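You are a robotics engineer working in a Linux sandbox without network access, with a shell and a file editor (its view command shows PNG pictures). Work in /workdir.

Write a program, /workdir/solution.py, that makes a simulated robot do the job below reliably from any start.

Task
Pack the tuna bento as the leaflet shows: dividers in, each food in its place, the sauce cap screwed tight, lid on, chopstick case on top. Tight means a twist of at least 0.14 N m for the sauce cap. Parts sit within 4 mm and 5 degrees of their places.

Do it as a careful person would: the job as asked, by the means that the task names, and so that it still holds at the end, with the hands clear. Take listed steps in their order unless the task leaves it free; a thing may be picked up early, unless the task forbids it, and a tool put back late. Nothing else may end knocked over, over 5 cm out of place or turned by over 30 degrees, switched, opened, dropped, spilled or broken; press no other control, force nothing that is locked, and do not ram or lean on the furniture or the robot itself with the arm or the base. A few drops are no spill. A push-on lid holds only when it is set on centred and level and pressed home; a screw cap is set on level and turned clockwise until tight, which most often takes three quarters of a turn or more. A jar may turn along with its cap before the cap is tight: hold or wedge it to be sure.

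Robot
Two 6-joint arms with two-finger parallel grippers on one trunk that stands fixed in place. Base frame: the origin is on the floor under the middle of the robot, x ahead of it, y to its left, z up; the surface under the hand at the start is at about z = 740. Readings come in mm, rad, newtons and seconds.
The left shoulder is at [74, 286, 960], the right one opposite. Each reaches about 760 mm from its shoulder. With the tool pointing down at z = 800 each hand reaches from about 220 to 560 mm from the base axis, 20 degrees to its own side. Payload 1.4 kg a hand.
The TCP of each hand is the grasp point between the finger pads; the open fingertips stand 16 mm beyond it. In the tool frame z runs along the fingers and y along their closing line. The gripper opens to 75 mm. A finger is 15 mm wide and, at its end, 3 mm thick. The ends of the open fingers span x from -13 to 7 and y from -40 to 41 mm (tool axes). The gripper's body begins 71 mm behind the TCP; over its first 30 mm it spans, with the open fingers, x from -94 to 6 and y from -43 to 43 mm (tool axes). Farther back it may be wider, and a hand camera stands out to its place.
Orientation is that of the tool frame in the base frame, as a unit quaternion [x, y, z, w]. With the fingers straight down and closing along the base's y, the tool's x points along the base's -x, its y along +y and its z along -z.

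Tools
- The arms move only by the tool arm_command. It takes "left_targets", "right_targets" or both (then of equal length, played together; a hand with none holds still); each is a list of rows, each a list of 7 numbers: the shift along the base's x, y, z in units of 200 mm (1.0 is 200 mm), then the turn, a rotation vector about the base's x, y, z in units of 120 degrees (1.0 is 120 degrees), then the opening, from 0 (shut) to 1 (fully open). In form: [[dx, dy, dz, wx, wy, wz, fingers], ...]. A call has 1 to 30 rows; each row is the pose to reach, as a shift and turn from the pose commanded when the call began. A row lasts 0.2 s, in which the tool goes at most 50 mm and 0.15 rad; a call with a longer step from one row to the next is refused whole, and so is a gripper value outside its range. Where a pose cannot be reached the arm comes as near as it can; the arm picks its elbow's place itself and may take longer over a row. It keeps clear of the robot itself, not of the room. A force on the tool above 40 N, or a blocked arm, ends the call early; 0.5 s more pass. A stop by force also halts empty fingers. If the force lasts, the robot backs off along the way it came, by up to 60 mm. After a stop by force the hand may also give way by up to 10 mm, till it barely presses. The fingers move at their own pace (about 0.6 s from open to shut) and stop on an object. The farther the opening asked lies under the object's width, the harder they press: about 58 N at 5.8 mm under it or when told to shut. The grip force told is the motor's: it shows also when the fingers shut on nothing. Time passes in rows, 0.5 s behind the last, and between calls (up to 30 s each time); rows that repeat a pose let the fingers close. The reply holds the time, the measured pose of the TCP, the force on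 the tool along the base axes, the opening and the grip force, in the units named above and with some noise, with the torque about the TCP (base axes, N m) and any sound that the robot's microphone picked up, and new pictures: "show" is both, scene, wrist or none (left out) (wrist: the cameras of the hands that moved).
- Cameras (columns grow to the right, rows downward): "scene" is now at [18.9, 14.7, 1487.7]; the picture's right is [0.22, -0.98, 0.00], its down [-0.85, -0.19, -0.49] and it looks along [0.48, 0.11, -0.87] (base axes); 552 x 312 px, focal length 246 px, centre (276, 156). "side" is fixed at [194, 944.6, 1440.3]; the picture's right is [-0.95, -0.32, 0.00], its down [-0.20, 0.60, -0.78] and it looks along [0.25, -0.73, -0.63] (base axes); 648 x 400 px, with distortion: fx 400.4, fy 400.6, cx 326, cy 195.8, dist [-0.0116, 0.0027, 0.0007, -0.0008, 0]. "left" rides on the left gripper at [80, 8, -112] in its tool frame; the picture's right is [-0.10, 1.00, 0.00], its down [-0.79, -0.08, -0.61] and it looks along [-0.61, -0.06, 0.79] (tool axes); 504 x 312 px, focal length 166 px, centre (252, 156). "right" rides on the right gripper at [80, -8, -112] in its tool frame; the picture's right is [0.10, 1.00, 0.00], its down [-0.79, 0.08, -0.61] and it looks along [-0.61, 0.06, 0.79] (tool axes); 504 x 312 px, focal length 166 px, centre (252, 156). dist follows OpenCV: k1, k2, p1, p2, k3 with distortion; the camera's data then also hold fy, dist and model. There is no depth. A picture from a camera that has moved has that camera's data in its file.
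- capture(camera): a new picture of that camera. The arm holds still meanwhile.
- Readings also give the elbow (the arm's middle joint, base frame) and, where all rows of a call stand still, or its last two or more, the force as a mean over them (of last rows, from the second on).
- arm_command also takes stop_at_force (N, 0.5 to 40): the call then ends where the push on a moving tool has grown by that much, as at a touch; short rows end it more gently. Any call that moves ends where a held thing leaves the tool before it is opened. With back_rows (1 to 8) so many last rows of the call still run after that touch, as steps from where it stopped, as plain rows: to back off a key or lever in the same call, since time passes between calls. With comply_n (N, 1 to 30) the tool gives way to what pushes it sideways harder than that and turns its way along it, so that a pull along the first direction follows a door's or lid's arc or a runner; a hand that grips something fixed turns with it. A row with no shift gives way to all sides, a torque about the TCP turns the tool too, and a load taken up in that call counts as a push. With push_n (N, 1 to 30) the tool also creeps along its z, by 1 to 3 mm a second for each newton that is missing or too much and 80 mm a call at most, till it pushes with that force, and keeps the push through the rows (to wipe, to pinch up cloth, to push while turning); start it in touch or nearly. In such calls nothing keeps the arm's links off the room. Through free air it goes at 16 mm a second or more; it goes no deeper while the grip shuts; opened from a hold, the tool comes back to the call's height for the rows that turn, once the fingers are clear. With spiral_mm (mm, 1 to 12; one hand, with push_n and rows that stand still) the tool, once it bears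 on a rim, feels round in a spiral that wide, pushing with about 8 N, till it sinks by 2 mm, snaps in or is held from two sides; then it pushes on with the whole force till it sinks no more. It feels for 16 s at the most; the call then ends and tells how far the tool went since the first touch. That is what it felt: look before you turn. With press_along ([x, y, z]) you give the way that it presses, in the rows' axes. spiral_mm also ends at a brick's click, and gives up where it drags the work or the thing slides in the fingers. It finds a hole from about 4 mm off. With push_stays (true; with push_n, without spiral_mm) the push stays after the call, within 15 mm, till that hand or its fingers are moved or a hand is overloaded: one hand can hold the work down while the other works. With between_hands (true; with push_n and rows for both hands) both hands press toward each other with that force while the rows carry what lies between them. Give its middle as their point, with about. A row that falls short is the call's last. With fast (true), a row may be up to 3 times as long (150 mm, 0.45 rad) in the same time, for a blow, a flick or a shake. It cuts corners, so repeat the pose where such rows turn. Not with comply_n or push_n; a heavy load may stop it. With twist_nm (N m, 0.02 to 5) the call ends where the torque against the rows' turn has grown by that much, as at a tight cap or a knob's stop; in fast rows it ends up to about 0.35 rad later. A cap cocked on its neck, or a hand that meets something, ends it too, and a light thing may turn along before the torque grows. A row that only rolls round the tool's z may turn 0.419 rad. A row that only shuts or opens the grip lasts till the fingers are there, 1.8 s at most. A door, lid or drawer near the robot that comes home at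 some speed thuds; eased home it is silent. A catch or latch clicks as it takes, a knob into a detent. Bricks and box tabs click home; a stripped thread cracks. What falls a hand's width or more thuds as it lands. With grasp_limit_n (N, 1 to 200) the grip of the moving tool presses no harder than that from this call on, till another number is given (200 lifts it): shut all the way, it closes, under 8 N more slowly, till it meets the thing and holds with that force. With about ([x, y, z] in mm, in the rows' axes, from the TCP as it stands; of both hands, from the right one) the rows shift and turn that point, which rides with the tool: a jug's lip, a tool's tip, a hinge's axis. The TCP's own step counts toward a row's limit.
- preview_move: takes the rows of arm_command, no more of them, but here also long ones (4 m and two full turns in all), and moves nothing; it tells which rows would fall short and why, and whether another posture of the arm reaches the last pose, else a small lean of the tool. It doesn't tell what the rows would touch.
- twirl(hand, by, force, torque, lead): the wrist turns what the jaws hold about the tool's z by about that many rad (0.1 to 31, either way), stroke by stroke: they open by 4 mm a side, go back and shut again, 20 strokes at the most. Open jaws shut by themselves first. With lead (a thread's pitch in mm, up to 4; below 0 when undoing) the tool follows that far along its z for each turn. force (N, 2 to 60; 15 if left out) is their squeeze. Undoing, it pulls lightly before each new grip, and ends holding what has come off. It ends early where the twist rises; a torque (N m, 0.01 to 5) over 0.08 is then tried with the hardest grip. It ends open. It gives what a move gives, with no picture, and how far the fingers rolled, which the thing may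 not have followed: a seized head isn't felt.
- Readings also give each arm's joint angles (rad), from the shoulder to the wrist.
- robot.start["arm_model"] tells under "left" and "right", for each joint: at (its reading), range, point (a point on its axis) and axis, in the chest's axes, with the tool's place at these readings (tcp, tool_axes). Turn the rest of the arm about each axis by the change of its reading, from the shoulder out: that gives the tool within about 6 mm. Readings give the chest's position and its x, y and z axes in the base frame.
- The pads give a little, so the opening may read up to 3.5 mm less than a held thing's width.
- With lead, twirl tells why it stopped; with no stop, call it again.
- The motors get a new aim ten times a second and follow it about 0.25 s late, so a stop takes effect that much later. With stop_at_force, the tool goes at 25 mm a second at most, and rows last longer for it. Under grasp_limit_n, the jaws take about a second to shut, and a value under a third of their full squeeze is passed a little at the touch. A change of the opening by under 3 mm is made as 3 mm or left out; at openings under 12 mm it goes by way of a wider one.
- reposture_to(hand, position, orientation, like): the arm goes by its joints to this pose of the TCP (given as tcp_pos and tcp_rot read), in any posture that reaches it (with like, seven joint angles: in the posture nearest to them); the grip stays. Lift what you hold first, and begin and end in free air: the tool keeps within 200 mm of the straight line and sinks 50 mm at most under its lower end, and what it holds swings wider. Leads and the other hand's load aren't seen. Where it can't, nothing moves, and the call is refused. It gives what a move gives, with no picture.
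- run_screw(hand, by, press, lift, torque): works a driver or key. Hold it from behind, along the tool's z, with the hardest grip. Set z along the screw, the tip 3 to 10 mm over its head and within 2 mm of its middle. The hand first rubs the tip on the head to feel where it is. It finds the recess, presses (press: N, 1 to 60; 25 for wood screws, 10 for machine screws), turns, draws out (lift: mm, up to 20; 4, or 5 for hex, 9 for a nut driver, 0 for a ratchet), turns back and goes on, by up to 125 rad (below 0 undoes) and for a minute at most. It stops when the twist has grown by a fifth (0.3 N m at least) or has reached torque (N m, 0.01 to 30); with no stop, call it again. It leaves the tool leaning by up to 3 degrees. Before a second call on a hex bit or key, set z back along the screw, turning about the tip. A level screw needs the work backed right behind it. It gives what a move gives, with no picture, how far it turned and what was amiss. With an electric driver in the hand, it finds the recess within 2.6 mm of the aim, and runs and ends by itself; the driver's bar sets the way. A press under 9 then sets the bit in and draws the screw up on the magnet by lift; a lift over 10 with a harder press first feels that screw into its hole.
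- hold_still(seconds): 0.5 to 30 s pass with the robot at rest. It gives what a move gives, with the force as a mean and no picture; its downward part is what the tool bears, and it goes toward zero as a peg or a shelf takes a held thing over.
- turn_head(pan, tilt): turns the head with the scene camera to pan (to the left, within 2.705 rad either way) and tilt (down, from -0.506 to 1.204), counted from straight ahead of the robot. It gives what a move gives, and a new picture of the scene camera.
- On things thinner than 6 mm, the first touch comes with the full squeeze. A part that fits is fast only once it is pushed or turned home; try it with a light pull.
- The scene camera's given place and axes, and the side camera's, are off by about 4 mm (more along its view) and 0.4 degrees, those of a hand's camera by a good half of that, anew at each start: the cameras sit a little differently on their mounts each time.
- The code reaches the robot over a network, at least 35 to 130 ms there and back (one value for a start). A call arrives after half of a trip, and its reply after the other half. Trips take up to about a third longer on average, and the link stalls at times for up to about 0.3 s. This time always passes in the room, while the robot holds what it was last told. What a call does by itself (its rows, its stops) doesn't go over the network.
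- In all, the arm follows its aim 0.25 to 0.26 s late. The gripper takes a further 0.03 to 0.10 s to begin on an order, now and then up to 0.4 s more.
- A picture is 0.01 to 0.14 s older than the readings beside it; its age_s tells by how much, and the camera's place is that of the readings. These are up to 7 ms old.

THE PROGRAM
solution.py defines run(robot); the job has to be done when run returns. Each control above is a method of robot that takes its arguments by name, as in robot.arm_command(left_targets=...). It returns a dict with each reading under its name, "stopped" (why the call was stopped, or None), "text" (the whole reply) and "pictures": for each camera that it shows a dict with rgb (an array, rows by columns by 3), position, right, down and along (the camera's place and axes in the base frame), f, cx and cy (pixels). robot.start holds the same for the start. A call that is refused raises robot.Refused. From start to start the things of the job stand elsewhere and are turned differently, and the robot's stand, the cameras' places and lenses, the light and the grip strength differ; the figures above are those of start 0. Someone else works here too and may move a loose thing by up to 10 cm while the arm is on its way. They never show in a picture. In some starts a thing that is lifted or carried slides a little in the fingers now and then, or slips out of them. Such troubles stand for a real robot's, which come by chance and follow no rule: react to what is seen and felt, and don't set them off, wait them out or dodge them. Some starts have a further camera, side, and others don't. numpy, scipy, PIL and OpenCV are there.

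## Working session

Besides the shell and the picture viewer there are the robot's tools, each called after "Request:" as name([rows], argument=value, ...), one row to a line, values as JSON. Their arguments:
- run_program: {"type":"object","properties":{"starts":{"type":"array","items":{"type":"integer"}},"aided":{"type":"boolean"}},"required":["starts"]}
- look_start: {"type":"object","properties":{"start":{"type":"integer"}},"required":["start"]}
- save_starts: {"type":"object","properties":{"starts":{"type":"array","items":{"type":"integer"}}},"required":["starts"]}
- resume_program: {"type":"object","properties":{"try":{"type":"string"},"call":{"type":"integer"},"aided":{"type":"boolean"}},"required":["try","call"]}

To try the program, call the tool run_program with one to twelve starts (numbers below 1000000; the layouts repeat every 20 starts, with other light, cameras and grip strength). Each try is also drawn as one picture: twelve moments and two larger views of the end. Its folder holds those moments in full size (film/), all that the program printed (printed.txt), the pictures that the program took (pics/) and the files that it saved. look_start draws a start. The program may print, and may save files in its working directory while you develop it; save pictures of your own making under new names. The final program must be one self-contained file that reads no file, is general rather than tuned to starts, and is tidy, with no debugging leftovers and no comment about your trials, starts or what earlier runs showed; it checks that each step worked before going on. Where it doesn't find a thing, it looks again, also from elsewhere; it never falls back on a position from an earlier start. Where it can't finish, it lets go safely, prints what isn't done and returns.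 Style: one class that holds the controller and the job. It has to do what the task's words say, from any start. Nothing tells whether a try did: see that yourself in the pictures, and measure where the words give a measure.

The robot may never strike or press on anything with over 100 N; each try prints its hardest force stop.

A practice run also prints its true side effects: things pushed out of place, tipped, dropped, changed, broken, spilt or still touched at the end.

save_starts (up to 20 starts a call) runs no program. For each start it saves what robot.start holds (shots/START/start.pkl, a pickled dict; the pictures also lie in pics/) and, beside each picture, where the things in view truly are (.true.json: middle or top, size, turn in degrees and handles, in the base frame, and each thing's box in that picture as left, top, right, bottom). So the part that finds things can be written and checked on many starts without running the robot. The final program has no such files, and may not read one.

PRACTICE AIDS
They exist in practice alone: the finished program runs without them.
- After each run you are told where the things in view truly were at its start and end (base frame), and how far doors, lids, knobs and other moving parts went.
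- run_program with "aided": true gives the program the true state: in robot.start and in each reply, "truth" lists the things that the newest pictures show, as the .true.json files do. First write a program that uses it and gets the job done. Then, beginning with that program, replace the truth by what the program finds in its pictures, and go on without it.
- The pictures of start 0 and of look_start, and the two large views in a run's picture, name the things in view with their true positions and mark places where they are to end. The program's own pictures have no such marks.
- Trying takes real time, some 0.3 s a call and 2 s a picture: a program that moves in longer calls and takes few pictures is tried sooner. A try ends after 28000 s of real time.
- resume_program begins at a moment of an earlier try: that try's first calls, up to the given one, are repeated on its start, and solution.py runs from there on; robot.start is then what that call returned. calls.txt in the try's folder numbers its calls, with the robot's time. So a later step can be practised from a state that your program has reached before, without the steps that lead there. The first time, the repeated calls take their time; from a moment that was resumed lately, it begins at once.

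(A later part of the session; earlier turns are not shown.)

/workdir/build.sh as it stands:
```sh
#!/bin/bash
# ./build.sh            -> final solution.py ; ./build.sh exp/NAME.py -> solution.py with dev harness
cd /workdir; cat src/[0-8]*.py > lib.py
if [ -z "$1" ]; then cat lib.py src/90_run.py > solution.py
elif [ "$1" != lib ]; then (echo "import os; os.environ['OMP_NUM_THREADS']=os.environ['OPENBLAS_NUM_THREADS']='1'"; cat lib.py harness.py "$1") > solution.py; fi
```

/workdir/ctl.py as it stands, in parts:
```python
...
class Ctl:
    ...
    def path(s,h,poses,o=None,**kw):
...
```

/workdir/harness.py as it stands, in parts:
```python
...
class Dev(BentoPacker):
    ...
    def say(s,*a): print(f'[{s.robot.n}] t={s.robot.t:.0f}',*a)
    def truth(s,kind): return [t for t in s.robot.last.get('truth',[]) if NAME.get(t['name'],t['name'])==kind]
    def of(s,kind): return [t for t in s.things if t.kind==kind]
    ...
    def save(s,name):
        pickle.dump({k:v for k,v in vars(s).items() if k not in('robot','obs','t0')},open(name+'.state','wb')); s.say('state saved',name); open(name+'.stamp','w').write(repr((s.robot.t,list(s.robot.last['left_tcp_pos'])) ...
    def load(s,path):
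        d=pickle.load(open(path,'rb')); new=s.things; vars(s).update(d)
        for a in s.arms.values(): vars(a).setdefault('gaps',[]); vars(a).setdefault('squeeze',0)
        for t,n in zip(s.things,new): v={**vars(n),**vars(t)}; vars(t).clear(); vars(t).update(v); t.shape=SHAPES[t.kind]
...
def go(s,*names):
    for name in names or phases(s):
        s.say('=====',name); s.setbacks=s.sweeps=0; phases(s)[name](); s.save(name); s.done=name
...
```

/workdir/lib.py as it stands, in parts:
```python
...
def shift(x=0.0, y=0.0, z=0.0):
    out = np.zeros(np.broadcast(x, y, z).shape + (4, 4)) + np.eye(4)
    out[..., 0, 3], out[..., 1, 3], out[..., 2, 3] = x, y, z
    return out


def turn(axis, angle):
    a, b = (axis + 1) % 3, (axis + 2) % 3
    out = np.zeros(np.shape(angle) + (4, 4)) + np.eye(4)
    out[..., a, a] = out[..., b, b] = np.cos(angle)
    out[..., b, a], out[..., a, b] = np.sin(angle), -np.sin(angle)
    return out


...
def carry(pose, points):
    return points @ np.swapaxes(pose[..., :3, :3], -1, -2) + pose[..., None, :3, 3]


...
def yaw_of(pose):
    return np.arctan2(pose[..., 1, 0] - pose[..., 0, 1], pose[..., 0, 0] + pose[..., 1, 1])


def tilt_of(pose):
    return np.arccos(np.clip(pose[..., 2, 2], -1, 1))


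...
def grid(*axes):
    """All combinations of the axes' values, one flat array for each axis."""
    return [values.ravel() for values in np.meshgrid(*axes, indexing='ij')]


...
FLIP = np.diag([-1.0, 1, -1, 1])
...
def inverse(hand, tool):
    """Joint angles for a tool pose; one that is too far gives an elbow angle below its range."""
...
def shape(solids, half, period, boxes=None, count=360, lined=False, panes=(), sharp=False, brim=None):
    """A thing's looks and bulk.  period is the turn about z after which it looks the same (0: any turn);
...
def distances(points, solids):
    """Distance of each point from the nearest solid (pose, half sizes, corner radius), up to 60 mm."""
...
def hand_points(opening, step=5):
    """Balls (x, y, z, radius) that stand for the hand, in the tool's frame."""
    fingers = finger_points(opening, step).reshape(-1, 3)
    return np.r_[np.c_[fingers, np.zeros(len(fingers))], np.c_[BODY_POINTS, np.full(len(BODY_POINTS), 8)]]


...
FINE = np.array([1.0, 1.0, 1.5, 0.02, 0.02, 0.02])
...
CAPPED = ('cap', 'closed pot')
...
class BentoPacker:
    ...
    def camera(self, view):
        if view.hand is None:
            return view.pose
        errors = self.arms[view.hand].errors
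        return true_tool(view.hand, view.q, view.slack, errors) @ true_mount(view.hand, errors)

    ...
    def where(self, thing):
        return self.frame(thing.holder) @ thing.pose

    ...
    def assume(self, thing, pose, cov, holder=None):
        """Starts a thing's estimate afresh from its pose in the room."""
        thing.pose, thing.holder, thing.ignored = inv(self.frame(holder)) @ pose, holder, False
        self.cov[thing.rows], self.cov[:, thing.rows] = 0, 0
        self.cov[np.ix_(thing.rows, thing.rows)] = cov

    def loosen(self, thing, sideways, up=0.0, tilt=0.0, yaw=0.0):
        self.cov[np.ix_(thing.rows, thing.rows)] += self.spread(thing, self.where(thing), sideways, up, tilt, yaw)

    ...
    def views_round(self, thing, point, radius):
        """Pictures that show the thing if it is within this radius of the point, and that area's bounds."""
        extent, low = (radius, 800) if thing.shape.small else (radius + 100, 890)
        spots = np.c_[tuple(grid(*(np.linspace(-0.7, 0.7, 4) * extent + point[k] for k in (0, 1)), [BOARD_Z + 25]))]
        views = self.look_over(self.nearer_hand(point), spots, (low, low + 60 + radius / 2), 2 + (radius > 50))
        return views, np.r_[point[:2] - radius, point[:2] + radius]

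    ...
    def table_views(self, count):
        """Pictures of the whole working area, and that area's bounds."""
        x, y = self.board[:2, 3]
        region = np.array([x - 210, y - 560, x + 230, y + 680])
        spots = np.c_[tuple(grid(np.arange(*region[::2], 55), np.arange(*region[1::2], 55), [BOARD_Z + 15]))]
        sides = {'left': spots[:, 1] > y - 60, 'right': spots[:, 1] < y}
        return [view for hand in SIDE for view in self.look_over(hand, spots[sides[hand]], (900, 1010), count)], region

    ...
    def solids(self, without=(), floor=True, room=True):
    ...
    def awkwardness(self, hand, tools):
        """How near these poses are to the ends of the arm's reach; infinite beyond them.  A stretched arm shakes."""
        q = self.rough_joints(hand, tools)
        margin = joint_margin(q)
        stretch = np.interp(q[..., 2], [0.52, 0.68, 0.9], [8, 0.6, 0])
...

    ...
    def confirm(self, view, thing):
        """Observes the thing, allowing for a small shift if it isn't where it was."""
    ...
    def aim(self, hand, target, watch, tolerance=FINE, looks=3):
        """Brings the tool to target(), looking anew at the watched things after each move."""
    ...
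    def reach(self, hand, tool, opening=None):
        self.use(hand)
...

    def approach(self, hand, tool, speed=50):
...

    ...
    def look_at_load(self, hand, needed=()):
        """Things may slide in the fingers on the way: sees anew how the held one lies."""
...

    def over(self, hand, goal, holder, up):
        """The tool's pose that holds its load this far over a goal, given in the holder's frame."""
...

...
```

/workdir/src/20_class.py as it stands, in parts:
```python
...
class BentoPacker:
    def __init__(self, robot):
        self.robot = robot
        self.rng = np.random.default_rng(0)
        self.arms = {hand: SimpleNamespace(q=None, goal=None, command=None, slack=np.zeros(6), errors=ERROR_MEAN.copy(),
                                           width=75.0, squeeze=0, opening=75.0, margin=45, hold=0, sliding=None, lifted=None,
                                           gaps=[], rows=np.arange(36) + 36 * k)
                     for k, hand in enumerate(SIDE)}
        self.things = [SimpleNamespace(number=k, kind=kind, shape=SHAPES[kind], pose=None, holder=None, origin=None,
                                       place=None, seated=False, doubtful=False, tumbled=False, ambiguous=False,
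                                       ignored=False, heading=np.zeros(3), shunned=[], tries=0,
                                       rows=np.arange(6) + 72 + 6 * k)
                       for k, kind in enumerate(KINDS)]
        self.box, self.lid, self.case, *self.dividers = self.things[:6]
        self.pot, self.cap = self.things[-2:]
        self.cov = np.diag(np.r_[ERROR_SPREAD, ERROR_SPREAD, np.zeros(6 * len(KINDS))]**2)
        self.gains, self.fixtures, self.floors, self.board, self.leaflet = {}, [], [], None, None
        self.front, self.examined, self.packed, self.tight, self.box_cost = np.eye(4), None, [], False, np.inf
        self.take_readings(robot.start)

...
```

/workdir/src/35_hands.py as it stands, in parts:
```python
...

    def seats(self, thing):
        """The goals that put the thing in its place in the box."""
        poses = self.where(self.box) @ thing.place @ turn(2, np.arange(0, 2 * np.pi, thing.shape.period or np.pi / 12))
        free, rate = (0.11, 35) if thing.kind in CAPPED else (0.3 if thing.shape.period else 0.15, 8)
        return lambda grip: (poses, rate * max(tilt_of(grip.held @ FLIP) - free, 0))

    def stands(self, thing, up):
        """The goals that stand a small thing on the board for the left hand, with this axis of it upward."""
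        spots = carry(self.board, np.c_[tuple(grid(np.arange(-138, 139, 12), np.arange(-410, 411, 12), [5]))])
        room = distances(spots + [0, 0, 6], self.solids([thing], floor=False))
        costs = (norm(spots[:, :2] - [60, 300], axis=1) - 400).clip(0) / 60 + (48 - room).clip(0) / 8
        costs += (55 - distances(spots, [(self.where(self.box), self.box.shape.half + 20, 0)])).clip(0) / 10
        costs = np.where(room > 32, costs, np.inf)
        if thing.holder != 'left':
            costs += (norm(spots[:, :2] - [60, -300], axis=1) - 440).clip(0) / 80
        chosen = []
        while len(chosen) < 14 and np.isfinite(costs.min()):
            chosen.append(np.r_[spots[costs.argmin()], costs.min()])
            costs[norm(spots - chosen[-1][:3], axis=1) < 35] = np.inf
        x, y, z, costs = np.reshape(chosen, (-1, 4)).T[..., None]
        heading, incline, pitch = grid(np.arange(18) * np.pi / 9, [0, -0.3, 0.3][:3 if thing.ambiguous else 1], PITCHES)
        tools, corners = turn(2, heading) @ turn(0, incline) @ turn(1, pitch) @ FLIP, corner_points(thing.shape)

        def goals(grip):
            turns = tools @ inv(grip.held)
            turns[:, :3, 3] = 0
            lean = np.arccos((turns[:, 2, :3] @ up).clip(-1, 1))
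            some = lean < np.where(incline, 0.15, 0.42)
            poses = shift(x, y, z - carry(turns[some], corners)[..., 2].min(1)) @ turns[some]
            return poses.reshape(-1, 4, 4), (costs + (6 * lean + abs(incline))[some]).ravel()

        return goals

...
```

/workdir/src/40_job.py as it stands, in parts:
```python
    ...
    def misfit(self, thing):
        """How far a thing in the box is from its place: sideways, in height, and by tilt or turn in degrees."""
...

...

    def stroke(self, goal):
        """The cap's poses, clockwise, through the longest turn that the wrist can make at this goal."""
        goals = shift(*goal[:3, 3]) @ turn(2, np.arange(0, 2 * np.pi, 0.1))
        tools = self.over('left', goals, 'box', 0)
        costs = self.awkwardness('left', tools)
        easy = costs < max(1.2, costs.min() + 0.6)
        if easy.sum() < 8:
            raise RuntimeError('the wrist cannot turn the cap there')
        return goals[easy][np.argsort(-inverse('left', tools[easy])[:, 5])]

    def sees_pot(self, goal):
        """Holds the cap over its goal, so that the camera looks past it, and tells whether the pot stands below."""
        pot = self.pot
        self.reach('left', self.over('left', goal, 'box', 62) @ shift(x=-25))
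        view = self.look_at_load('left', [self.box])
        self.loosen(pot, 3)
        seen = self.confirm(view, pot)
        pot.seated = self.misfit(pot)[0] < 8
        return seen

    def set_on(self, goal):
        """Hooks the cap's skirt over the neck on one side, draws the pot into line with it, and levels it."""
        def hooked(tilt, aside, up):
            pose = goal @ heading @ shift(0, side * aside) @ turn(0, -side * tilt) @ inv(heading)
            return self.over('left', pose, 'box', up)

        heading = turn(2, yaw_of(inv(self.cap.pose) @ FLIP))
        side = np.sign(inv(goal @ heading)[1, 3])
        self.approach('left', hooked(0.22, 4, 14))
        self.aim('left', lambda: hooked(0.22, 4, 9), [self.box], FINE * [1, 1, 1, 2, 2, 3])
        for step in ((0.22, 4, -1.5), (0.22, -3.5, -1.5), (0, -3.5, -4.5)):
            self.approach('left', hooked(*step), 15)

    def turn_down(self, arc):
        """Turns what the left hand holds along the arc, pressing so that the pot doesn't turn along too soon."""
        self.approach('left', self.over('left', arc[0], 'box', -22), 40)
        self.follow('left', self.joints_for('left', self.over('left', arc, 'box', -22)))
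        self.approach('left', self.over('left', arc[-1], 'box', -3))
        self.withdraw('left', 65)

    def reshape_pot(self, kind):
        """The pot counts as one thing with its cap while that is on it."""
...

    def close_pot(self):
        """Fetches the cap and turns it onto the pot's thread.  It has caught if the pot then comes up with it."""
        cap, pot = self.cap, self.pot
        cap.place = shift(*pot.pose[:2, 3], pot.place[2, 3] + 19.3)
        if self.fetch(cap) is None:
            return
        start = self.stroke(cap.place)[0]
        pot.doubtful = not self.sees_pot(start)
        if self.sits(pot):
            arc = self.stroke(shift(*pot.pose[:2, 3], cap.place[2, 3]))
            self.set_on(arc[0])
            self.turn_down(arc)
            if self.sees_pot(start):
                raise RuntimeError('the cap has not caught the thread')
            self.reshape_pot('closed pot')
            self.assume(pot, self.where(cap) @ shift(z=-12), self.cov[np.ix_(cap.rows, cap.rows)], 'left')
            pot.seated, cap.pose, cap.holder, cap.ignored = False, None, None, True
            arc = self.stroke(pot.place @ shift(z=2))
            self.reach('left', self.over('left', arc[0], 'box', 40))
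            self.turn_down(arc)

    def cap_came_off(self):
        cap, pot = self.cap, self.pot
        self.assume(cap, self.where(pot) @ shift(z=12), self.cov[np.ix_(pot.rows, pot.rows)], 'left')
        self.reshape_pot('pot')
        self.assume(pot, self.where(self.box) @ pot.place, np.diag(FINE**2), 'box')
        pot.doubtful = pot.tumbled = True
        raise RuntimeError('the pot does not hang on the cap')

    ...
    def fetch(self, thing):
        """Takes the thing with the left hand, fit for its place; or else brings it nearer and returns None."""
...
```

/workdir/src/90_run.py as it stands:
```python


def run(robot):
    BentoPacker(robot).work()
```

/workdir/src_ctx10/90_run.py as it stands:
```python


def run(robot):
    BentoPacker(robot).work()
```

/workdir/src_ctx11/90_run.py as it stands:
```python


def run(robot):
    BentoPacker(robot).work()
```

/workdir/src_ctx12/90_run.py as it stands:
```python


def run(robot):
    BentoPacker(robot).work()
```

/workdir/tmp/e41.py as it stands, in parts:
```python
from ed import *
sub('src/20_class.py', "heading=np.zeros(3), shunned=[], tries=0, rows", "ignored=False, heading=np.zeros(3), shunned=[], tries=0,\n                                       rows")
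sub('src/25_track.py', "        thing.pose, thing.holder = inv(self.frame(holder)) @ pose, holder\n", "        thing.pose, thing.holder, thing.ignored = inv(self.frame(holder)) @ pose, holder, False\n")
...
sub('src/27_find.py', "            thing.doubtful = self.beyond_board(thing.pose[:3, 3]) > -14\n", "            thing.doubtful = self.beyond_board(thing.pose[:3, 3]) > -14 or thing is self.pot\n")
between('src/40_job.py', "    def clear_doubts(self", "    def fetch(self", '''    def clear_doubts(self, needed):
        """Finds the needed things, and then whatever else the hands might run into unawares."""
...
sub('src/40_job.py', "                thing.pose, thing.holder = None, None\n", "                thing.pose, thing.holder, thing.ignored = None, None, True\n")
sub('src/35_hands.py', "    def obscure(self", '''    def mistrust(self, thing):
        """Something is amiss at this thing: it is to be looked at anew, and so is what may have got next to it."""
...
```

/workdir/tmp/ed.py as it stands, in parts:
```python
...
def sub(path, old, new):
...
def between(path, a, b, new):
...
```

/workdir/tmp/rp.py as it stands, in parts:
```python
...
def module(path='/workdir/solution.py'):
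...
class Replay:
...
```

View /workdir/tmp/a.png

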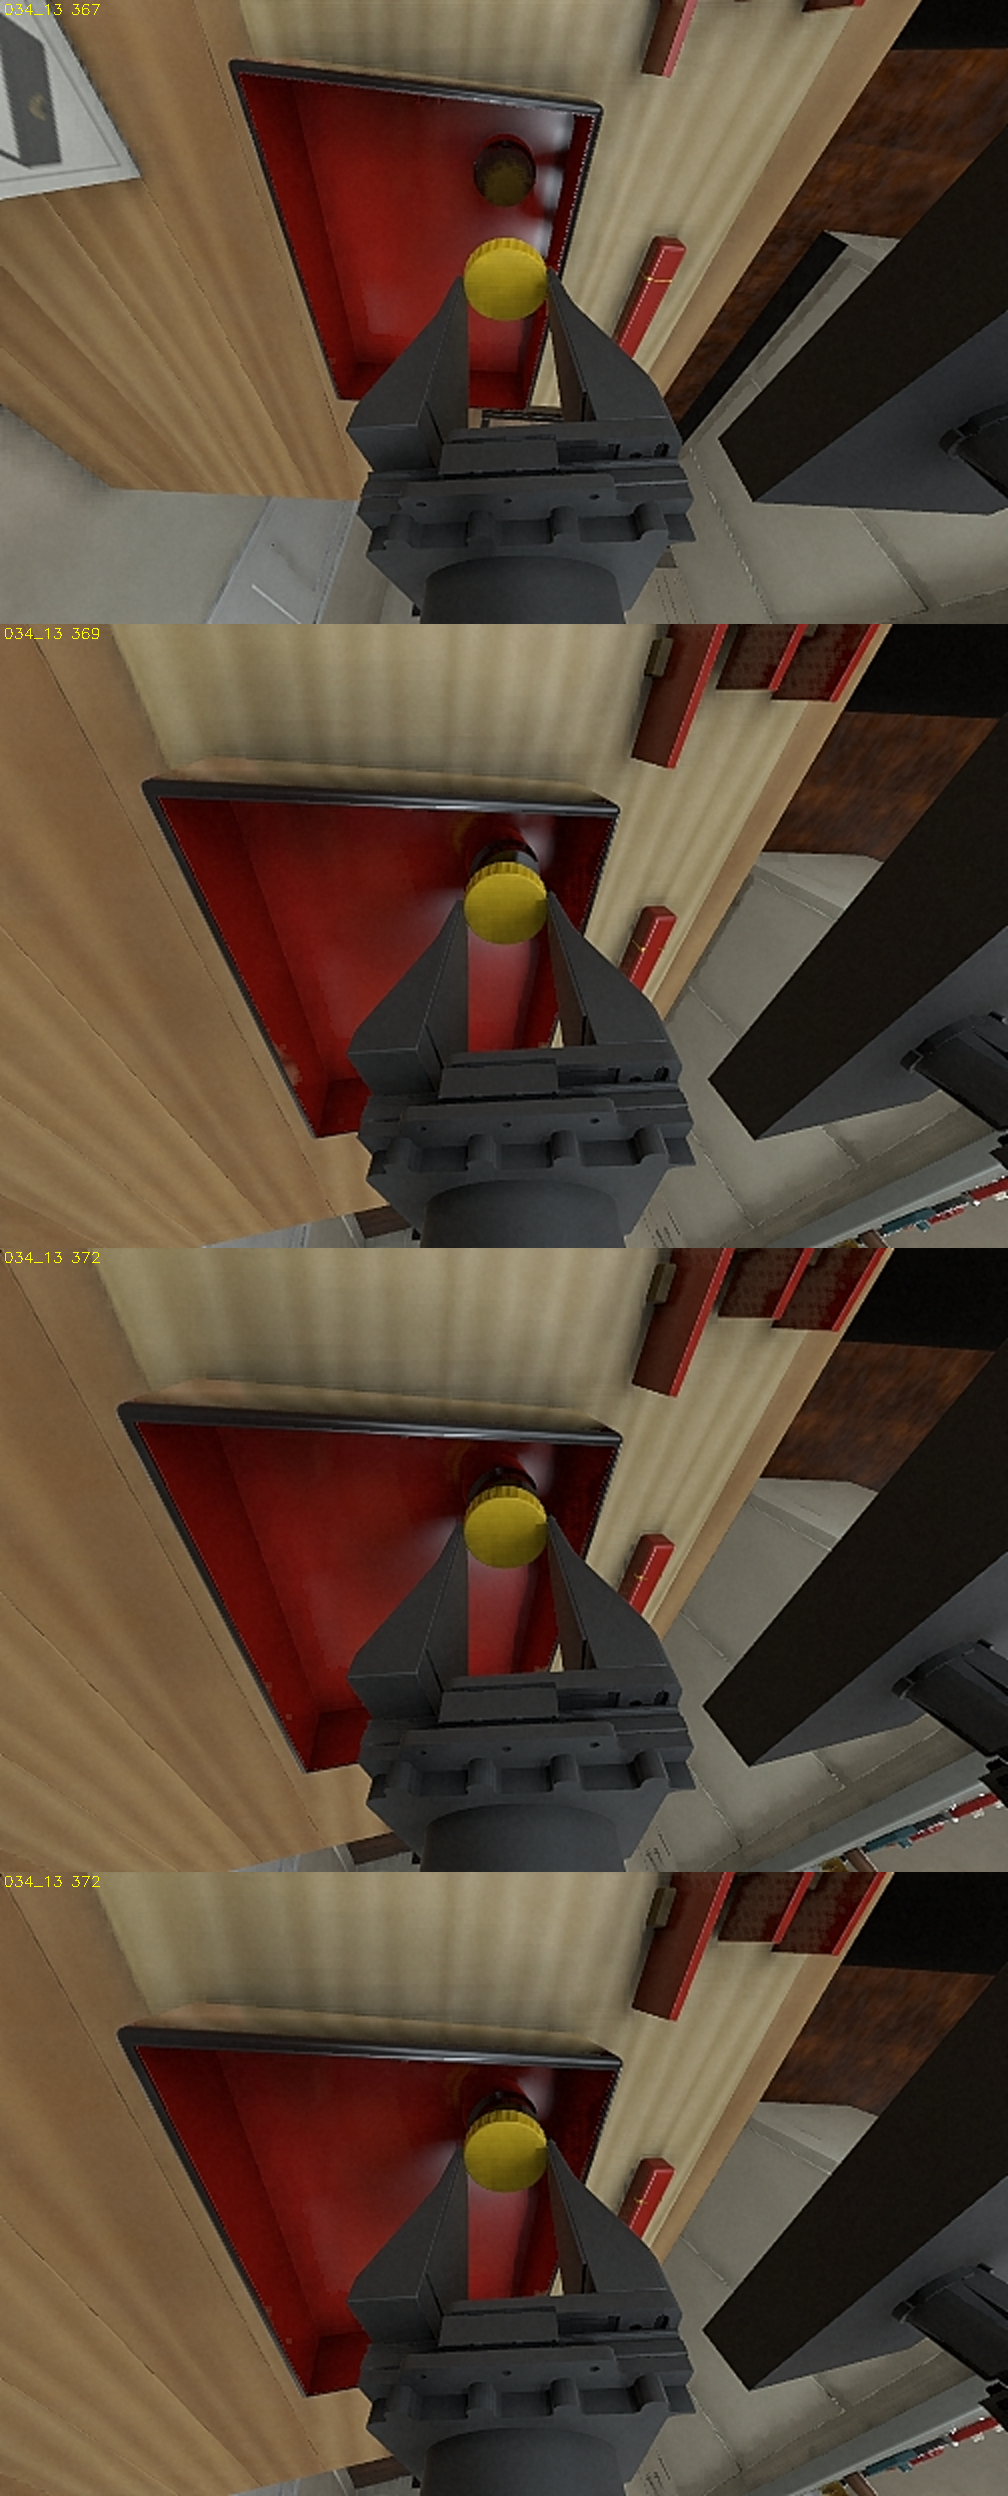

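```bash
cd /workdir && cat > tmp/e42.py <<'EOF'
from ed import *
between('src/40_job.py', "    def stroke(self", "    def turn_down(self", '''    def stroke(self, goal):
        """The cap's poses, clockwise, through the longest turn that the wrist can make at this goal."""
        goals = shift(*goal[:3, 3]) @ turn(2, np.arange(0, 2 * np.pi, 0.1))
        tools = self.over('left', goals, 'box', 0)
        costs, roll = self.awkwardness('left', tools), inverse('left', tools)[:, 5]
        easy = [k for k in np.argsort(-roll) if costs[k] < max(1.6, costs.min() + 1)]
        arc = max(np.split(easy, np.flatnonzero(np.diff(roll[easy]) < -0.3) + 1), key=len)
        if len(arc) < 8:
            raise RuntimeError('the wrist cannot turn the cap there')
        return goals[arc]

    def sees_pot(self, goal):
        """Holds the cap over its goal, so that the camera looks past it, and tells whether the pot stands below."""
        self.reach('left', self.over('left', goal, 'box', 62) @ shift(x=-25))
        view = self.look_at_load('left', [self.box])
        for spread in (2, 7):
            self.loosen(self.pot, spread)
            if self.confirm(view, self.pot):
                return True
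        return False

    def set_on(self, arc):
        """Hooks the cap's skirt over the neck on one side, draws the pot into line with it, and levels it.
        Returns a short piece of the arc that begins there."""
        def hooked(tilt, aside, up):
            pose = shift(*(self.pot.pose - arc[0])[:2, 3]) @ arc[first] @ heading
            return self.over('left', pose @ shift(0, side * aside) @ turn(0, -side * tilt) @ inv(heading), 'box', up)

        heading = turn(2, yaw_of(inv(self.cap.pose) @ FLIP))
        first, side = grid(np.arange(max(len(arc) - 17, 1)), [-1, 1])
        tools = np.array([hooked(0.25, 5.5, 0), hooked(0, -5, -3)])
        hand = carry(tools, hand_points(self.arms['left'].width)[:, :3])
        room = distances(hand, self.solids([self.cap, self.pot])).min((0, 2))
        best = np.argmin(self.awkwardness('left', tools).max(0) + 0.4 * (9 - room).clip(0) + 0.01 * first)
        first, side = first[best], side[best]
        self.reach('left', self.over('left', arc[first], 'box', 45))
        self.approach('left', hooked(0.25, 5.5, 16))
        self.aim('left', lambda: hooked(0.25, 5.5, 9), [self.box], FINE * [1, 1, 1, 2, 2, 3])
        for step in ((0.25, 5.5, 0), (0.25, -1, 0), (0, -1, -5)):
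            self.approach('left', hooked(*step), 15)
        return arc[first:first + 18]

''')
between('src/40_job.py', "    def close_pot(self", "    def cap_came_off(self", '''    def close_pot(self):
        """Fetches the cap and turns it onto the pot's thread.  It has caught once the pot comes up with it."""
        cap, pot = self.cap, self.pot
        cap.place = shift(z=19.3) @ pot.place
        if self.fetch(cap) is None:
            return
        arc = self.stroke(cap.place)
        if self.sees_pot(arc[0]):
            self.capping = pot.seated = self.misfit(pot)[0] < 14
            if pot.seated:
                self.turn_down(self.set_on(arc))
        elif self.capping:
            self.reshape_pot('closed pot')
            self.assume(pot, self.where(cap) @ shift(z=-12), self.cov[np.ix_(cap.rows, cap.rows)], 'left')
            cap.pose, cap.holder, cap.ignored = None, None, True
            self.capping = pot.seated = False
            self.reach('left', self.over('left', shift(z=-12) @ arc[0], 'box', 45))
            self.turn_down(shift(z=-12) @ arc)
        else:
            pot.doubtful = True

''')
sub('src/20_class.py', "        self.front, self.examined, self.packed, self.tight, self.box_cost = np.eye(4), None, [], False, np.inf\n",
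 "        self.front, self.examined, self.packed, self.box_cost = np.eye(4), None, [], np.inf\n        self.capping = self.tight = False\n")
EOF
python tmp/e42.py && ./build.sh exp/j1.py && timeout 500 python mock.py 2 7 2>&1 | grep -A12 "===== cap\|Error" | cut -c1-200 | head -40; cat src/17_match.py; sed -n 135,215p src/15_vision.py
```

```text
[593] t=1017 ===== cap
[593] t=1017 PICK cap right [ 262.3 -302.3  755.8] tilt 0 tool tilt 0 askew 0 open 59/39 cost 0.2/0.5 -> [346.6  18.  754.8] yaw 75 tilt 0
[602] t=1035  grasp miss [ 0.1  0.1 -0.1 -0.   0.  -0. ] width 38.8 force 0
[612] t=1055 PICK cap left [346.6  17.9 754.8] tilt 0 tool tilt 0 askew 0 open 59/39 cost 0.5/0.5 -> [422.5 224.  793.8] yaw -75 tilt 0
[620] t=1073  grasp miss [-0.   0.1 -0.  -0.  -0.   0. ] width 38.8 force 0
[625] t=1086  SEES POT True [ 81.  -43.1  -3. ] 0.68 0.97
[637] t=1111  TURN cap 18 [-0.  -1.  -4.9] [  0.1  -0.1 -22. ] F0 [-0. -0. -3.] F0
[640] t=1119  SEES POT True [ 81.  -43.1  -3. ] 0.68 0.97
[646] t=1137  TURN closed pot 41 [-0.2 -0.  45. ] [ -0.2  -0.  -22.1] F0 [ 1.  -0.3 -3. ] F0
[668] t=1183  release [-0.  -0.   2.5 -0.   0.  -0. ] width 38.8 
[672] t=1189 SITS closed pot [-0.  -0.1 -0. ] yaw 0.0 tilt 0.0  
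[672] t=1189 state saved cap
[672] t=1189 ===== check
--
[540] t=922 ===== cap
[540] t=922 PICK cap left [327.6  60.4 755.4] tilt 0 tool tilt 0 askew 0 open 59/39 cost 0.3/0.4 -> [549.3 349.9 793.8] yaw 106 tilt 0
[547] t=934  grasp miss [-0.1 -0.  -0.   0.  -0.  -0. ] width 38.8 force 0
[552] t=945  SEES POT True [ 81. -43.  -3.] 0.82 0.98
cap: the left hand was stopped on its way
[553] t=947 setback 1
[555] t=949  SEES POT True [ 81. -43.  -3.] 0.82 0.98
[559] t=958  TURN closed pot 11 [ 0.  -0.  45.1] [ -0.   0. -22.] F0 [-0. -0. -3.] F0
[582] t=1007  release [ 0.   0.   2.5  0.  -0.   0. ] width 38.8 
[586] t=1013 SITS closed pot [-0.  0. -0.] yaw 0.0 tilt 0.0  
[586] t=1013 state saved cap
[586] t=1013 ===== check
[588] t=1016 SITS tuna [0.7 0.1 0. ] yaw -0.0 tilt 0.0  true [-248.  -61.  -10.] yaw 40 tilt 0
def covered(view, blocks):
    """A copy of the view in which these blocks (camera frame) count as not seen."""
    rows, columns = view.free.shape
    v, u = grid(np.arange(2, rows, 4), np.arange(2, columns, 4))
    behind = hidden(np.zeros(3), 2e3 * np.c_[(np.c_[u, v] - view.centre) / view.f, np.ones(len(u))], blocks)
    behind = cv2.resize(behind.reshape(rows // 4, -1).astype(np.uint8), (columns, rows))
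    return SimpleNamespace(**{**vars(view), 'free': view.free * (1 - behind)})


def resting_turns(kind, tumbled):
    """The ways in which a thing may lie, upright first, each with the height of its middle.

    Things that look alike from above and below, or from all sides, have fewer ways that can be told apart.
    """
    shape = SHAPES[kind]
    x, y, z = shape.half
    ways = [(np.eye(4), z)]
    if shape.small and kind not in ('rice ball', 'omelette', 'cap'):
        ways += [(turn(1, np.pi / 2), x)] + [(turn(1, np.pi), z)] * (tumbled and kind != 'roll')
    if kind.endswith('divider') and tumbled:
        ways += [(turn(0, np.pi / 2), y)]
    return ways


def outline_share(view, shape, pose, blocks):
    """The share of the shape's edges that the picture shows at this pose (camera frame)."""
    _, pixels, normal, materials, crease = edge_points(view, shape, pose, blocks)
    if len(pixels) < 8:
        return 0.0
    return np.mean(find_edges(view, shape, pixels, normal, materials, crease, 2)[1] > 0)


def matches(sights, shape, rest, ground, count):
    """Places and yaws at which the shape's top, turned by `rest`, matches the pictures best.

    ground is a grid of points, CELL apart, at the height of that top.
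    """
    cells, points = ground.shape[:2], ground.reshape(-1, 3).astype(np.float32)
    upward = (shape.normal[shape.face] @ rest[2, :3]).clip(0)
    materials = np.unique(shape.material[shape.face[upward > 0.3]])
    maps, weights = np.zeros((len(materials), len(points)), np.float32), 1e-4
    for view, to_camera, _ in sights:
        seen = carry(to_camera.astype(np.float32), points)
        bins, free = look_up(view, project(view, seen))
        weight = free * (seen[:, 2] > 30) * (view.f / norm(seen, axis=1))**2 * (unit(seen) @ to_camera[:3, 2])**4
        maps, weights = maps + LIKENESS[materials[:, None], bins] * weight, weights + weight
    maps = ((maps - 1e-4) / weights).astype(np.float32).reshape(-1, *cells)
    maps -= np.array([cv2.GaussianBlur(each, (0, 0), 30 / CELL) for each in maps])
    reach = int(norm(shape.half) / CELL) + 1
    span = shape.period if rest[2, 2]**2 > 0.5 else 2 * np.pi
    best, best_yaw = np.full(cells, -np.inf), np.zeros(cells)
    for yaw in np.arange(0, span + 1e-3, min(0.5, 6 / shape.half.max())):
        spots = (carry(turn(2, yaw) @ rest, shape.points)[:, :2] / CELL).round().astype(int) + reach
        score = 0
        for material, likeness in zip(materials, maps):
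            kernel = np.zeros((2 * reach + 1,) * 2, np.float32)
            np.add.at(kernel, tuple(spots.T), upward * (shape.material[shape.face] == material) * shape.patch)
            score = score + cv2.filter2D(likeness, -1, kernel, borderType=cv2.BORDER_CONSTANT)
        best_yaw[score > best], best = yaw, np.maximum(best, score)
    found = []
    while len(found) < count and best.max() > 0:
        cell = np.unravel_index(best.argmax(), cells)
        found.append(shift(*ground[cell][:2]) @ turn(2, best_yaw[cell]) @ rest)
        best[norm(ground - ground[cell], axis=2) < 24] = 0
    return found


        best = draws[np.argsort(-merit)[:count // 10]]
        mean = np.average(best, 0, np.linspace(1, 0.1, len(best)))
        spread = np.linalg.cholesky(np.cov(best.T) + 0.1 * spread @ spread.T)
    area, cover = rate((root @ mean)[None])[:, 0]
    return pose @ twist(root @ mean), area, area / max(cover, 0.15 * size)


def edge_points(view, shape, pose, blocks):
    """Points along the edges that show at this pose, their normals in the picture, and the faces on either side."""
    facing = ((inv(pose)[:3, 3] - shape.middle) * shape.normal).sum(1) > 0
    sides = np.where(facing[shape.sides[:, :1]], shape.sides, shape.sides[:, ::-1])
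    crease = facing[sides[:, 1]] | shape.lined
    shows = facing[sides[:, 0]] & (~crease | (np.diff(shape.material[sides])[:, 0] != 0))
    length = np.cumsum(norm(shape.ends[:, 1] - shape.ends[:, 0], axis=1) * shows)
    count = int(np.clip(length[-1] / 2, 2, 240))
    along = (np.arange(count) + 0.5) / count * length[-1]
    edge = np.searchsorted(length, along)
    tangent = unit(shape.ends[edge, 1] - shape.ends[edge, 0])
    points = shape.ends[edge, 1] - tangent * (length[edge] - along)[:, None]
    seen = carry(pose, points)
    pixels = project(view, seen)
    normal = unit(project(view, carry(pose, points + tangent)) - pixels)[:, ::-1] * [1, -1]
    inward = project(view, carry(pose, points + unit(shape.middle[sides[edge, 0]] - points))) - pixels
    normal *= -np.sign((inward * normal).sum(1, keepdims=True))
    keep = look_up(view, pixels)[1] & (seen[:, 2] > 30) & ~hidden(np.zeros(3), seen, blocks)
    keep &= ~behind_wall(shape, pose, points)
    return points[keep], pixels[keep], normal[keep], shape.material[sides[edge[keep]]], crease[edge[keep]]


def find_edges(view, shape, pixels, normal, materials, crease, reach, sharp=False):
    """Offset of the picture's edge along each normal, and its weight.

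    The materials' likeness tells roughly where the edge is; the steepest change of colour tells exactly.
    With sharp, any strong change of colour counts too: shade and mirroring disguise the materials.
    A ridge is lighter than what lies beside it, and a lining begins where the picture turns red.
    """
    steps = np.arange(-reach - 3, reach + 3.01, 0.5)
    line = (pixels[:, None] + normal[:, None] * steps[:, None]).astype(np.float32)
    bins, seen = look_up(view, line)
    colour = cv2.remap(view.colour, line[..., 0], line[..., 1], cv2.INTER_CUBIC, borderMode=cv2.BORDER_REPLICATE)
    belongs = np.where(crease[:, None], (LIKENESS[materials[:, :1], bins] - LIKENESS[materials[:, 1:], bins]) / 2,
                       LIKENESS[np.unique(shape.material)[:, None, None], bins].max(0))
    drop = sum(belongs[:, 6 - k:len(steps) - 6 - k] - belongs[:, 6 + k:len(steps) - 6 + k] for k in (1, 2, 3, 4)) / 8
    if sharp:
        contrast = norm(colour[:, 3:-9] - colour[:, 9:-3], axis=2) / (colour[:, 6:-6, 2] + 15)
        drop = np.maximum(drop, 0.3 * drop) + 0.7 * np.tanh(contrast / 0.4)
    ridge = (materials == MATERIALS.index('ridge')) @ [1, -1]
    light = np.log(colour[..., 2].clip(0) + 15) * ridge[:, None]
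    drop = np.where(ridge[:, None], np.tanh((light[:, 3:-9] - light[:, 9:-3]) / 0.3), drop)
    rows = np.arange(len(pixels))[:, None]
    rough = (drop * (1 - 0.3 * (steps[6:-6] / reach)**2)).argmax(1)[:, None] + 6
    near = colour[rows, rough + np.arange(-6, 7)]
    change = near[:, 2:5].sum(1) - near[:, 8:11].sum(1)
    if shape.lined:
        change = np.where(ridge[:, None], ridge[:, None] * [0, 0.5, 1], [-1, 0, 0])
    profile = (near * unit(change)[:, None]).sum(-1)
    slope = profile[:, :-4] - profile[:, 4:]
    peak = slope[:, 1:-1].argmax(1)[:, None] + 1
    before, top, after = slope[rows, peak + [-1, 0, 1]].T
    offset = steps[rough + peak - 4][:, 0] + (before - after) / 4 / np.minimum(before - 2 * top + after, -1e-3)
    good = (top > 4) & (top >= np.maximum(before, after)) & seen[rows, rough + [-3, 3]].all(1)
    good &= drop[rows, rough - 6][:, 0] > 0.25
    return np.where(good, offset, 0), good / (0.3 + abs(ridge) + 5 / np.maximum(top, 1))**2


def fit_edges(view, shape, pose, cov, blocks, reaches=(4, 3, 2, 2)):
    """Fits the shape's edges, starting from a pose (camera frame) that is known within cov.

    Returns the pose that the edges alone ask for, its information matrix and the share of edge points found.
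    A seventh unknown takes up how much blur widens the outline.
    """
    prior = np.zeros((7, 7))
    prior[:6, :6], prior[6, 6] = inv(cov + 1e-8 * np.eye(6)), 1 / 0.45**2
    state = np.zeros(7)
    for reach in reaches:
        now = pose @ twist(state[:6])
        points, pixels, normal, materials, crease = edge_points(view, shape, now, blocks)
        if len(points) < 12:
            return pose, np.zeros((6, 6)), 0.0
        offset, weight = find_edges(view, shape, pixels, normal, materials, crease, reach, shape.sharp)
        seen = carry(now, points)
```

```bash
cd /workdir && grep -n "def awkwardness" -A16 src/30_plan.py; grep -n "JOINT_LOW\|JOINT_HIGH" src/05_arm.py | head; grep -n "def joint_margin" -A4 src/05_arm.py; cat > tmp/k3.py <<'EOF'
from rp import *
m=module(); np.set_printoptions(precision=1,linewidth=250,suppress=True); sys.modules['solution']=m
for f in sorted(glob.glob('/workdir/runs/03[234]_*/pot.state')):
    os.chdir('/workdir/tmp/rp'); r=Replay(f[:-10],0) if os.path.exists('/workdir/shots/%s/start.pkl'%f[:-10].split('start')[-1]) else None
    if r is None: continue
    s=m.Dev(r); s.load(f); cap=s.cap; cap.holder='left'; cap.pose=m.inv(m.FLIP@m.shift(2.5,0,-13))
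    goals=m.shift(z=19.3)@s.pot.place@m.turn(2,np.arange(0,2*np.pi,0.2)); tools=s.over('left',goals,'box',0)
    c=s.awkwardness('left',tools); roll=m.inverse('left',tools)[:,5]; o=np.argsort(-roll); P=s.where(s.pot)[:3,3]
    print(f[14:-10],'r=%.0f'%np.hypot(P[0]-60,P[1]-300),' '.join('%.1f'%x if x<9 else '-' for x in c[o]))
EOF
python tmp/k3.py
```

```text
32:    def awkwardness(self, hand, tools):
33-        """How near these poses are to the ends of the arm's reach; infinite beyond them.  A stretched arm shakes."""
34-        q = self.rough_joints(hand, tools)
35-        margin = joint_margin(q)
36-        stretch = np.interp(q[..., 2], [0.52, 0.68, 0.9], [8, 0.6, 0])
37-        return np.where(margin > 0.07, (0.3 - margin).clip(0) * 4 + stretch, np.inf)
38-
39-    def route(self, hand, goal, balls, margin):
40-        """Joint angles to pass on the way to these, so that the hand keeps clear; None if there are none."""
41-        arm = self.arms[hand]
42-        ends = np.array([arm.goal, goal])
43-        tools = true_tool(hand, ends, 0, arm.errors)
44-        room = np.minimum(self.clearance(tools, balls), margin)
45-        inward = unit([60, 300 * SIDE[hand]] - tools[:, :2, 3])
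46-        ways = [ends]
47-        for rise, pull in sorted(zip(*grid([0, 20, 45, 75, 110, 160, 220], [0, 40, 100, 170])), key=sum):
48-            raised = shift(*(pull * inward).T, tools[:, 2, 3].max() + rise - tools[:, 2, 3]) @ tools
4:JOINT_LOW = np.array([-2.0, -1.3, 0.45, -1.47, -1.4, -1.99])
5:JOINT_HIGH = np.array([2.0, 1.9, 2.9, 1.49, 1.4, 1.99])
42:    return np.minimum(q - JOINT_LOW, JOINT_HIGH - q).min(-1)
41:def joint_margin(q):
42-    return np.minimum(q - JOINT_LOW, JOINT_HIGH - q).min(-1)
43-
44-
45-def gravity_load(hand, q):
032_start0 r=412 - - - - - 0.9 0.1 0.0 0.0 0.0 0.0 0.0 0.0 0.0 0.0 0.0 0.0 0.0 0.0 0.0 0.0 0.0 0.0 0.0 0.0 0.3 - - - - - -
032_start1 r=444 - - - - - 0.8 0.0 0.0 0.0 0.0 0.0 0.0 0.0 0.0 0.0 0.0 0.0 0.0 0.0 0.0 0.0 0.0 0.0 0.0 0.0 0.5 - - - - - -
032_start4 r=378 - - - - - - 0.2 0.0 0.0 0.0 0.0 0.0 0.0 0.0 0.0 0.0 0.0 0.0 0.0 0.0 0.0 0.0 0.0 0.0 0.0 0.1 - - - - - -
032_start5 r=387 - - - - - - 0.4 0.0 0.0 0.0 0.0 0.0 0.0 0.0 0.0 0.0 0.0 0.0 0.0 0.0 0.0 0.0 0.0 0.0 0.0 0.0 0.8 - - - - -
033_start1 r=441 - - - - - 0.9 0.1 0.0 0.0 0.0 0.0 0.0 0.0 0.0 0.0 0.0 0.0 0.0 0.0 0.0 0.0 0.0 0.0 0.0 0.0 0.4 - - - - - -
033_start10 r=386 - - - - - - 0.3 0.0 0.0 0.0 0.0 0.0 0.0 0.0 0.0 0.0 0.0 0.0 0.0 0.0 0.0 0.0 0.0 0.0 0.0 0.0 0.9 - - - - -
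033_start2 r=368 - - - - - - 0.1 0.0 0.0 0.0 0.0 0.0 0.0 0.0 0.0 0.0 0.0 0.0 0.0 0.0 0.0 0.0 0.0 0.0 0.0 0.2 - - - - - -
033_start3 r=416 - - - - - - 0.4 0.0 0.0 0.0 0.0 0.0 0.0 0.0 0.0 0.0 0.0 0.0 0.0 0.0 0.0 0.0 0.0 0.0 0.0 0.1 0.9 - - - - -
033_start7 r=482 - - - - - - 0.2 0.0 0.0 0.0 0.0 0.1 0.5 0.9 4.3 6.8 7.9 7.0 4.4 1.0 0.6 0.2 0.0 0.0 0.0 0.3 - - - - - -
033_start8 r=393 - - - - - 0.9 0.1 0.0 0.0 0.0 0.0 0.0 0.0 0.0 0.0 0.0 0.0 0.0 0.0 0.0 0.0 0.0 0.0 0.0 0.0 0.3 - - - - - -
033_start9 r=481 - - - - - 0.7 0.0 0.0 0.0 0.0 0.0 0.4 0.8 1.1 3.9 5.6 5.7 4.3 1.6 0.8 0.4 0.1 0.0 0.0 0.0 0.6 - - - - - -
034_start1 r=439 - - - - - 0.8 0.0 0.0 0.0 0.0 0.0 0.0 0.0 0.0 0.0 0.0 0.0 0.0 0.0 0.0 0.0 0.0 0.0 0.0 0.0 0.5 - - - - - -
034_start13 r=370 - - - - - - 0.3 0.0 0.0 0.0 0.0 0.0 0.0 0.0 0.0 0.0 0.0 0.0 0.0 0.0 0.0 0.0 0.0 0.0 0.0 0.0 0.9 - - - - -
034_start15 r=479 - - - - - 0.6 0.0 0.0 0.0 0.0 0.0 0.2 0.4 0.7 2.3 3.6 3.4 1.8 0.6 0.3 0.1 0.0 0.0 0.0 0.0 0.8 - - - - - -
034_start17 r=472 - - - - - - 0.2 0.0 0.0 0.0 0.0 0.0 0.0 0.2 0.4 0.5 0.6 0.5 0.4 0.1 0.0 0.0 0.0 0.0 0.0 0.3 - - - - - -
034_start18 r=494 - - - - - - 0.1 0.0 0.1 0.2 0.7 5.9 - - - - - - - - 7.1 0.8 0.3 0.0 0.0 0.4 - - - - - -
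034_start6 r=489 - - - - - 0.9 0.1 0.0 0.2 0.3 0.8 1.9 7.5 - - - - - - 6.7 1.2 0.7 0.3 0.0 0.0 0.5 - - - - - -
034_start7 r=488 - - - - - - 0.1 0.0 0.0 0.0 0.1 0.5 0.9 5.3 - - - - 8.6 4.1 0.8 0.4 0.0 0.0 0.0 0.4 - - - - - -
034_start9 r=481 - - - - - 0.7 0.0 0.0 0.0 0.0 0.0 0.3 0.7 1.0 3.1 4.7 4.9 3.5 1.1 0.8 0.4 0.0 0.0 0.0 0.0 0.6 - - - - - -
```

```bash
cd /workdir && cat > tmp/e43.py <<'EOF'
from ed import *
between('src/35_hands.py', "    def seats(self", "    def stands(self", '''    def seats(self, thing):
        """The goals that put the thing in its place in the box.  The cap also has to be turned there."""
        poses = self.where(self.box) @ thing.place @ turn(2, np.arange(0, 2 * np.pi, thing.shape.period or np.pi / 12))
        free, rate = (0.11, 35) if thing.kind in CAPPED else (0.3 if thing.shape.period else 0.15, 8)

        def goals(grip):
            cramped = thing is self.cap and max(14 - (self.awkwardness('left', poses @ grip.held) < 1).sum(), 0)
            return poses, rate * max(tilt_of(grip.held @ FLIP) - free, 0) + 0.45 * cramped

        return goals

''')
sub('src/40_job.py', "        tools = np.array([hooked(0.25, 5.5, 0), hooked(0, -5, -3)])\n", "        tools = np.array([hooked(0.25, 5.5, 16), hooked(0.25, 5.5, 0), hooked(0, -5, -3)])\n")
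EOF
python tmp/e43.py && ./build.sh exp/j1.py && (timeout 550 python mock.py 7 18 6 2>&1 | grep -A8 "===== cap\|Error" | cut -c1-200 | head -40)
```

```text
[540] t=922 ===== cap
[540] t=922 PICK cap left [327.6  60.4 755.4] tilt 0 tool tilt 8 askew 0 open 59/39 cost 0.7/1.9 -> [549.3 349.9 793.8] yaw 1 tilt 0
[547] t=934  grasp miss [-0.1 -0.  -0.   0.  -0.  -0. ] width 38.8 force 0
[552] t=945  SEES POT True [ 81. -43.  -3.] 0.82 0.98
[564] t=970  TURN cap 18 [ 0.2 -1.1 -4.9] [  0.1  -0.  -22. ] F0 [-0.  0. -3.] F0
[567] t=978  SEES POT True [ 81. -43.  -3.] 0.82 0.98
[573] t=996  TURN closed pot 39 [ 0.2  1.1 44.1] [  0.3   0.1 -22. ] F0 [-1.9 -0.1 -3.1] F0
[595] t=1041  release [-0.  -0.   2.5 -0.   0.  -0. ] width 38.8 
[599] t=1048 SITS closed pot [-0.  0. -0.] yaw 0.0 tilt 0.0  
--
[537] t=927 ===== cap
[537] t=927 PICK cap left [338.9  25.4 755.3] tilt 0 tool tilt 0 askew 0 open 59/39 cost 0.3/0.3 -> [472.5 224.  793.8] yaw -45 tilt 0
[544] t=937  grasp miss [-0.1  0.  -0.  -0.  -0.  -0. ] width 38.8 force 0
[549] t=949  SEES POT True [ 81.  -43.1  -3. ] 0.87 0.53
[561] t=976  TURN cap 18 [ 0.7  0.8 -4.9] [  0.6  -0.1 -22. ] F0 [-0. -0. -3.] F0
[564] t=986  SEES POT True [ 81.  -43.1  -3. ] 0.87 0.53
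[570] t=1004  TURN closed pot 40 [-0.5  0.  44.9] [ -0.5  -0.  -22.1] F0 [ 1.9 -0.4 -3. ] F0
[593] t=1053  release [-0.  -0.   2.5 -0.   0.   0. ] width 38.8 
[597] t=1058 SITS closed pot [-0. -0.  0.] yaw 0.0 tilt 0.0  
--
[652] t=1122 ===== cap
[652] t=1122 PICK cap left [386.6  11.3 755.6] tilt 0 tool tilt 0 askew 0 open 59/39 cost 0.2/0.2 -> [453.3 335.4 793.8] yaw 29 tilt 0
[659] t=1131  grasp miss [-0.   0.1 -0.  -0.  -0.   0. ] width 38.8 force 0
[664] t=1145  SEES POT True [ 81.  -43.1  -3. ] 0.56 0.95
[676] t=1173  TURN cap 18 [ 0.7  0.7 -4.9] [  0.6  -0.1 -22. ] F0 [-0. -0. -3.] F0
[679] t=1183  SEES POT True [ 81.  -43.1  -3. ] 0.56 0.95
[685] t=1201  TURN closed pot 41 [-0.5 -0.4 44.7] [ -0.4  -0.  -22.1] F0 [ 1.2 -0.2 -3. ] F0
[708] t=1250  release [-0.   0.   2.5  0.   0.  -0. ] width 38.8 
[712] t=1256 SITS closed pot [-0.  -0.1 -0. ] yaw -0.0 tilt 0.0  
```

```bash
cd /workdir && ls -d runs/*_start16 runs/*_start36 2>/dev/null; cat tmp/v4.py; grep -n "tuna" runs/024_start16/log.txt | head; python - <<'EOF'
import pickle
T=pickle.load(open('tmp/truths.pkl','rb'))
print([t for t in T[16] if 'tuna' in t['name']])
EOF
```

```text
runs/012_start16
runs/024_start16
runs/028_start16
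runs/029_start16
"""v4.py [-kK] [-cX,Y,W,H] RUN_S:N[:cam] ... -> raw pictures, zoomed"""
from ob import *
k=next((float(a[2:]) for a in sys.argv if a[:2]=='-k'),1); c=next(([int(x) for x in a[2:].split(',')] for a in sys.argv if a[:2]=='-c'),[0,0,504,312]); ims=[]
for a in sys.argv[1:]:
    if a[0]=='-': continue
    r,n,*cam=a.split(':'); F=files('runs/'+r.replace('_','_start'),(cam or ['left'])[0]); n=max(m for m in F if m<=int(n))
    im=cv2.resize(cv2.imread(F[n])[c[1]:c[1]+c[3],c[0]:c[0]+c[2]],None,fx=k,fy=k,interpolation=cv2.INTER_CUBIC); cv2.putText(im,f'{r} {n}',(3,14),0,.5,(0,255,255),1); ims.append(im)
w=min(len(ims),max(1,1620//ims[0].shape[1]))
while len(ims)%w: ims.append(ims[0]*0)
cv2.imwrite('tmp/a.png',np.vstack([np.hstack(ims[j:j+w]) for j in range(0,len(ims),w)]))
49:[59] t=134  noted tuna [ 396.4 -382.2  757.9] tilt 0 share 0.58 outline 0.90 merit 359
50:[59] t=134  noted tuna [605.8 149.9 751.6] tilt 90 share 0.73 outline 0.50 merit 169
51:[59] t=134  noted tuna [567.2 -98.5 756.5] tilt 77 share 0.70 outline 0.62 merit 163
59:[71] t=173  noted tuna [583.  173.4 756.2] tilt 111 share 0.56 outline 0.31 merit 100
60:[71] t=173  see tuna  FAILED 0.15 0.00
88:[92] t=218  noted tuna [ 412. -330.  758.] tilt 0 share 0.63 outline 0.89 merit 453
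93:[96] t=228  noted tuna [ 410.9 -332.   757.3] tilt 0 share 0.73 outline 0.84 merit 566
94:[96] t=228  see tuna  [ 1.3 -2.1 -0.9 -0.1 -0.  -0.6]
104:[106] t=251  noted tuna [615.2  -8.3 751.2] tilt 90 share 0.87 outline 0.62 merit 277
105:[106] t=251  see tuna  FAILED 0.00 0.00
[{'name': 'seared tuna slice', 'centre': [228.0, -378.0, 751.0], 'size': [22.0, 44.0, 16.0], 'yaw': -179.0, 'tilt': 90.0, 'foot_top_z': [740.0, 762.0]}, {'name': 'seared tuna slice', 'centre': [405.0, -375.0, 758.0], 'size': [22.0, 44.0, 16.0], 'yaw': -65.0, 'tilt': 0.0, 'foot_top_z': [750.0, 766.0]}, {'name': 'seared tuna slice', 'centre': [421.0, -321.0, 758.0], 'size': [22.0, 44.0, 16.0], 'yaw': -69.0, 'tilt': 0.0, 'foot_top_z': [750.0, 766.0]}]
```

```bash
cd /workdir && cat > exp/t1.py <<'EOF'
def experiment(s):
    s.quiet=True; go(s,'survey'); s.say([e for e in map(s.error,s.things) if e])
    th=s.of('tuna')[0]; p=np.array([228.,-378,751]); out=[]
    off=s.dividers[0].pose[:3,3]-s.truth('long divider')[0]['centre'] if s.truth('long divider') else 0
    for radius in (30,30,140):
        views,region=s.views_round(th,p,radius); out.append((radius,[(v.n,v.camera,s.camera(v),v.width,v.gains) for v in views],region))
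    views,region=s.table_views(5); out.append((999,[(v.n,v.camera,s.camera(v),v.width,v.gains) for v in views],region))
    pickle.dump(out,open('views.pkl','wb')); s.save('views')
EOF
./build.sh exp/t1.py
```

```text
(no output)
```

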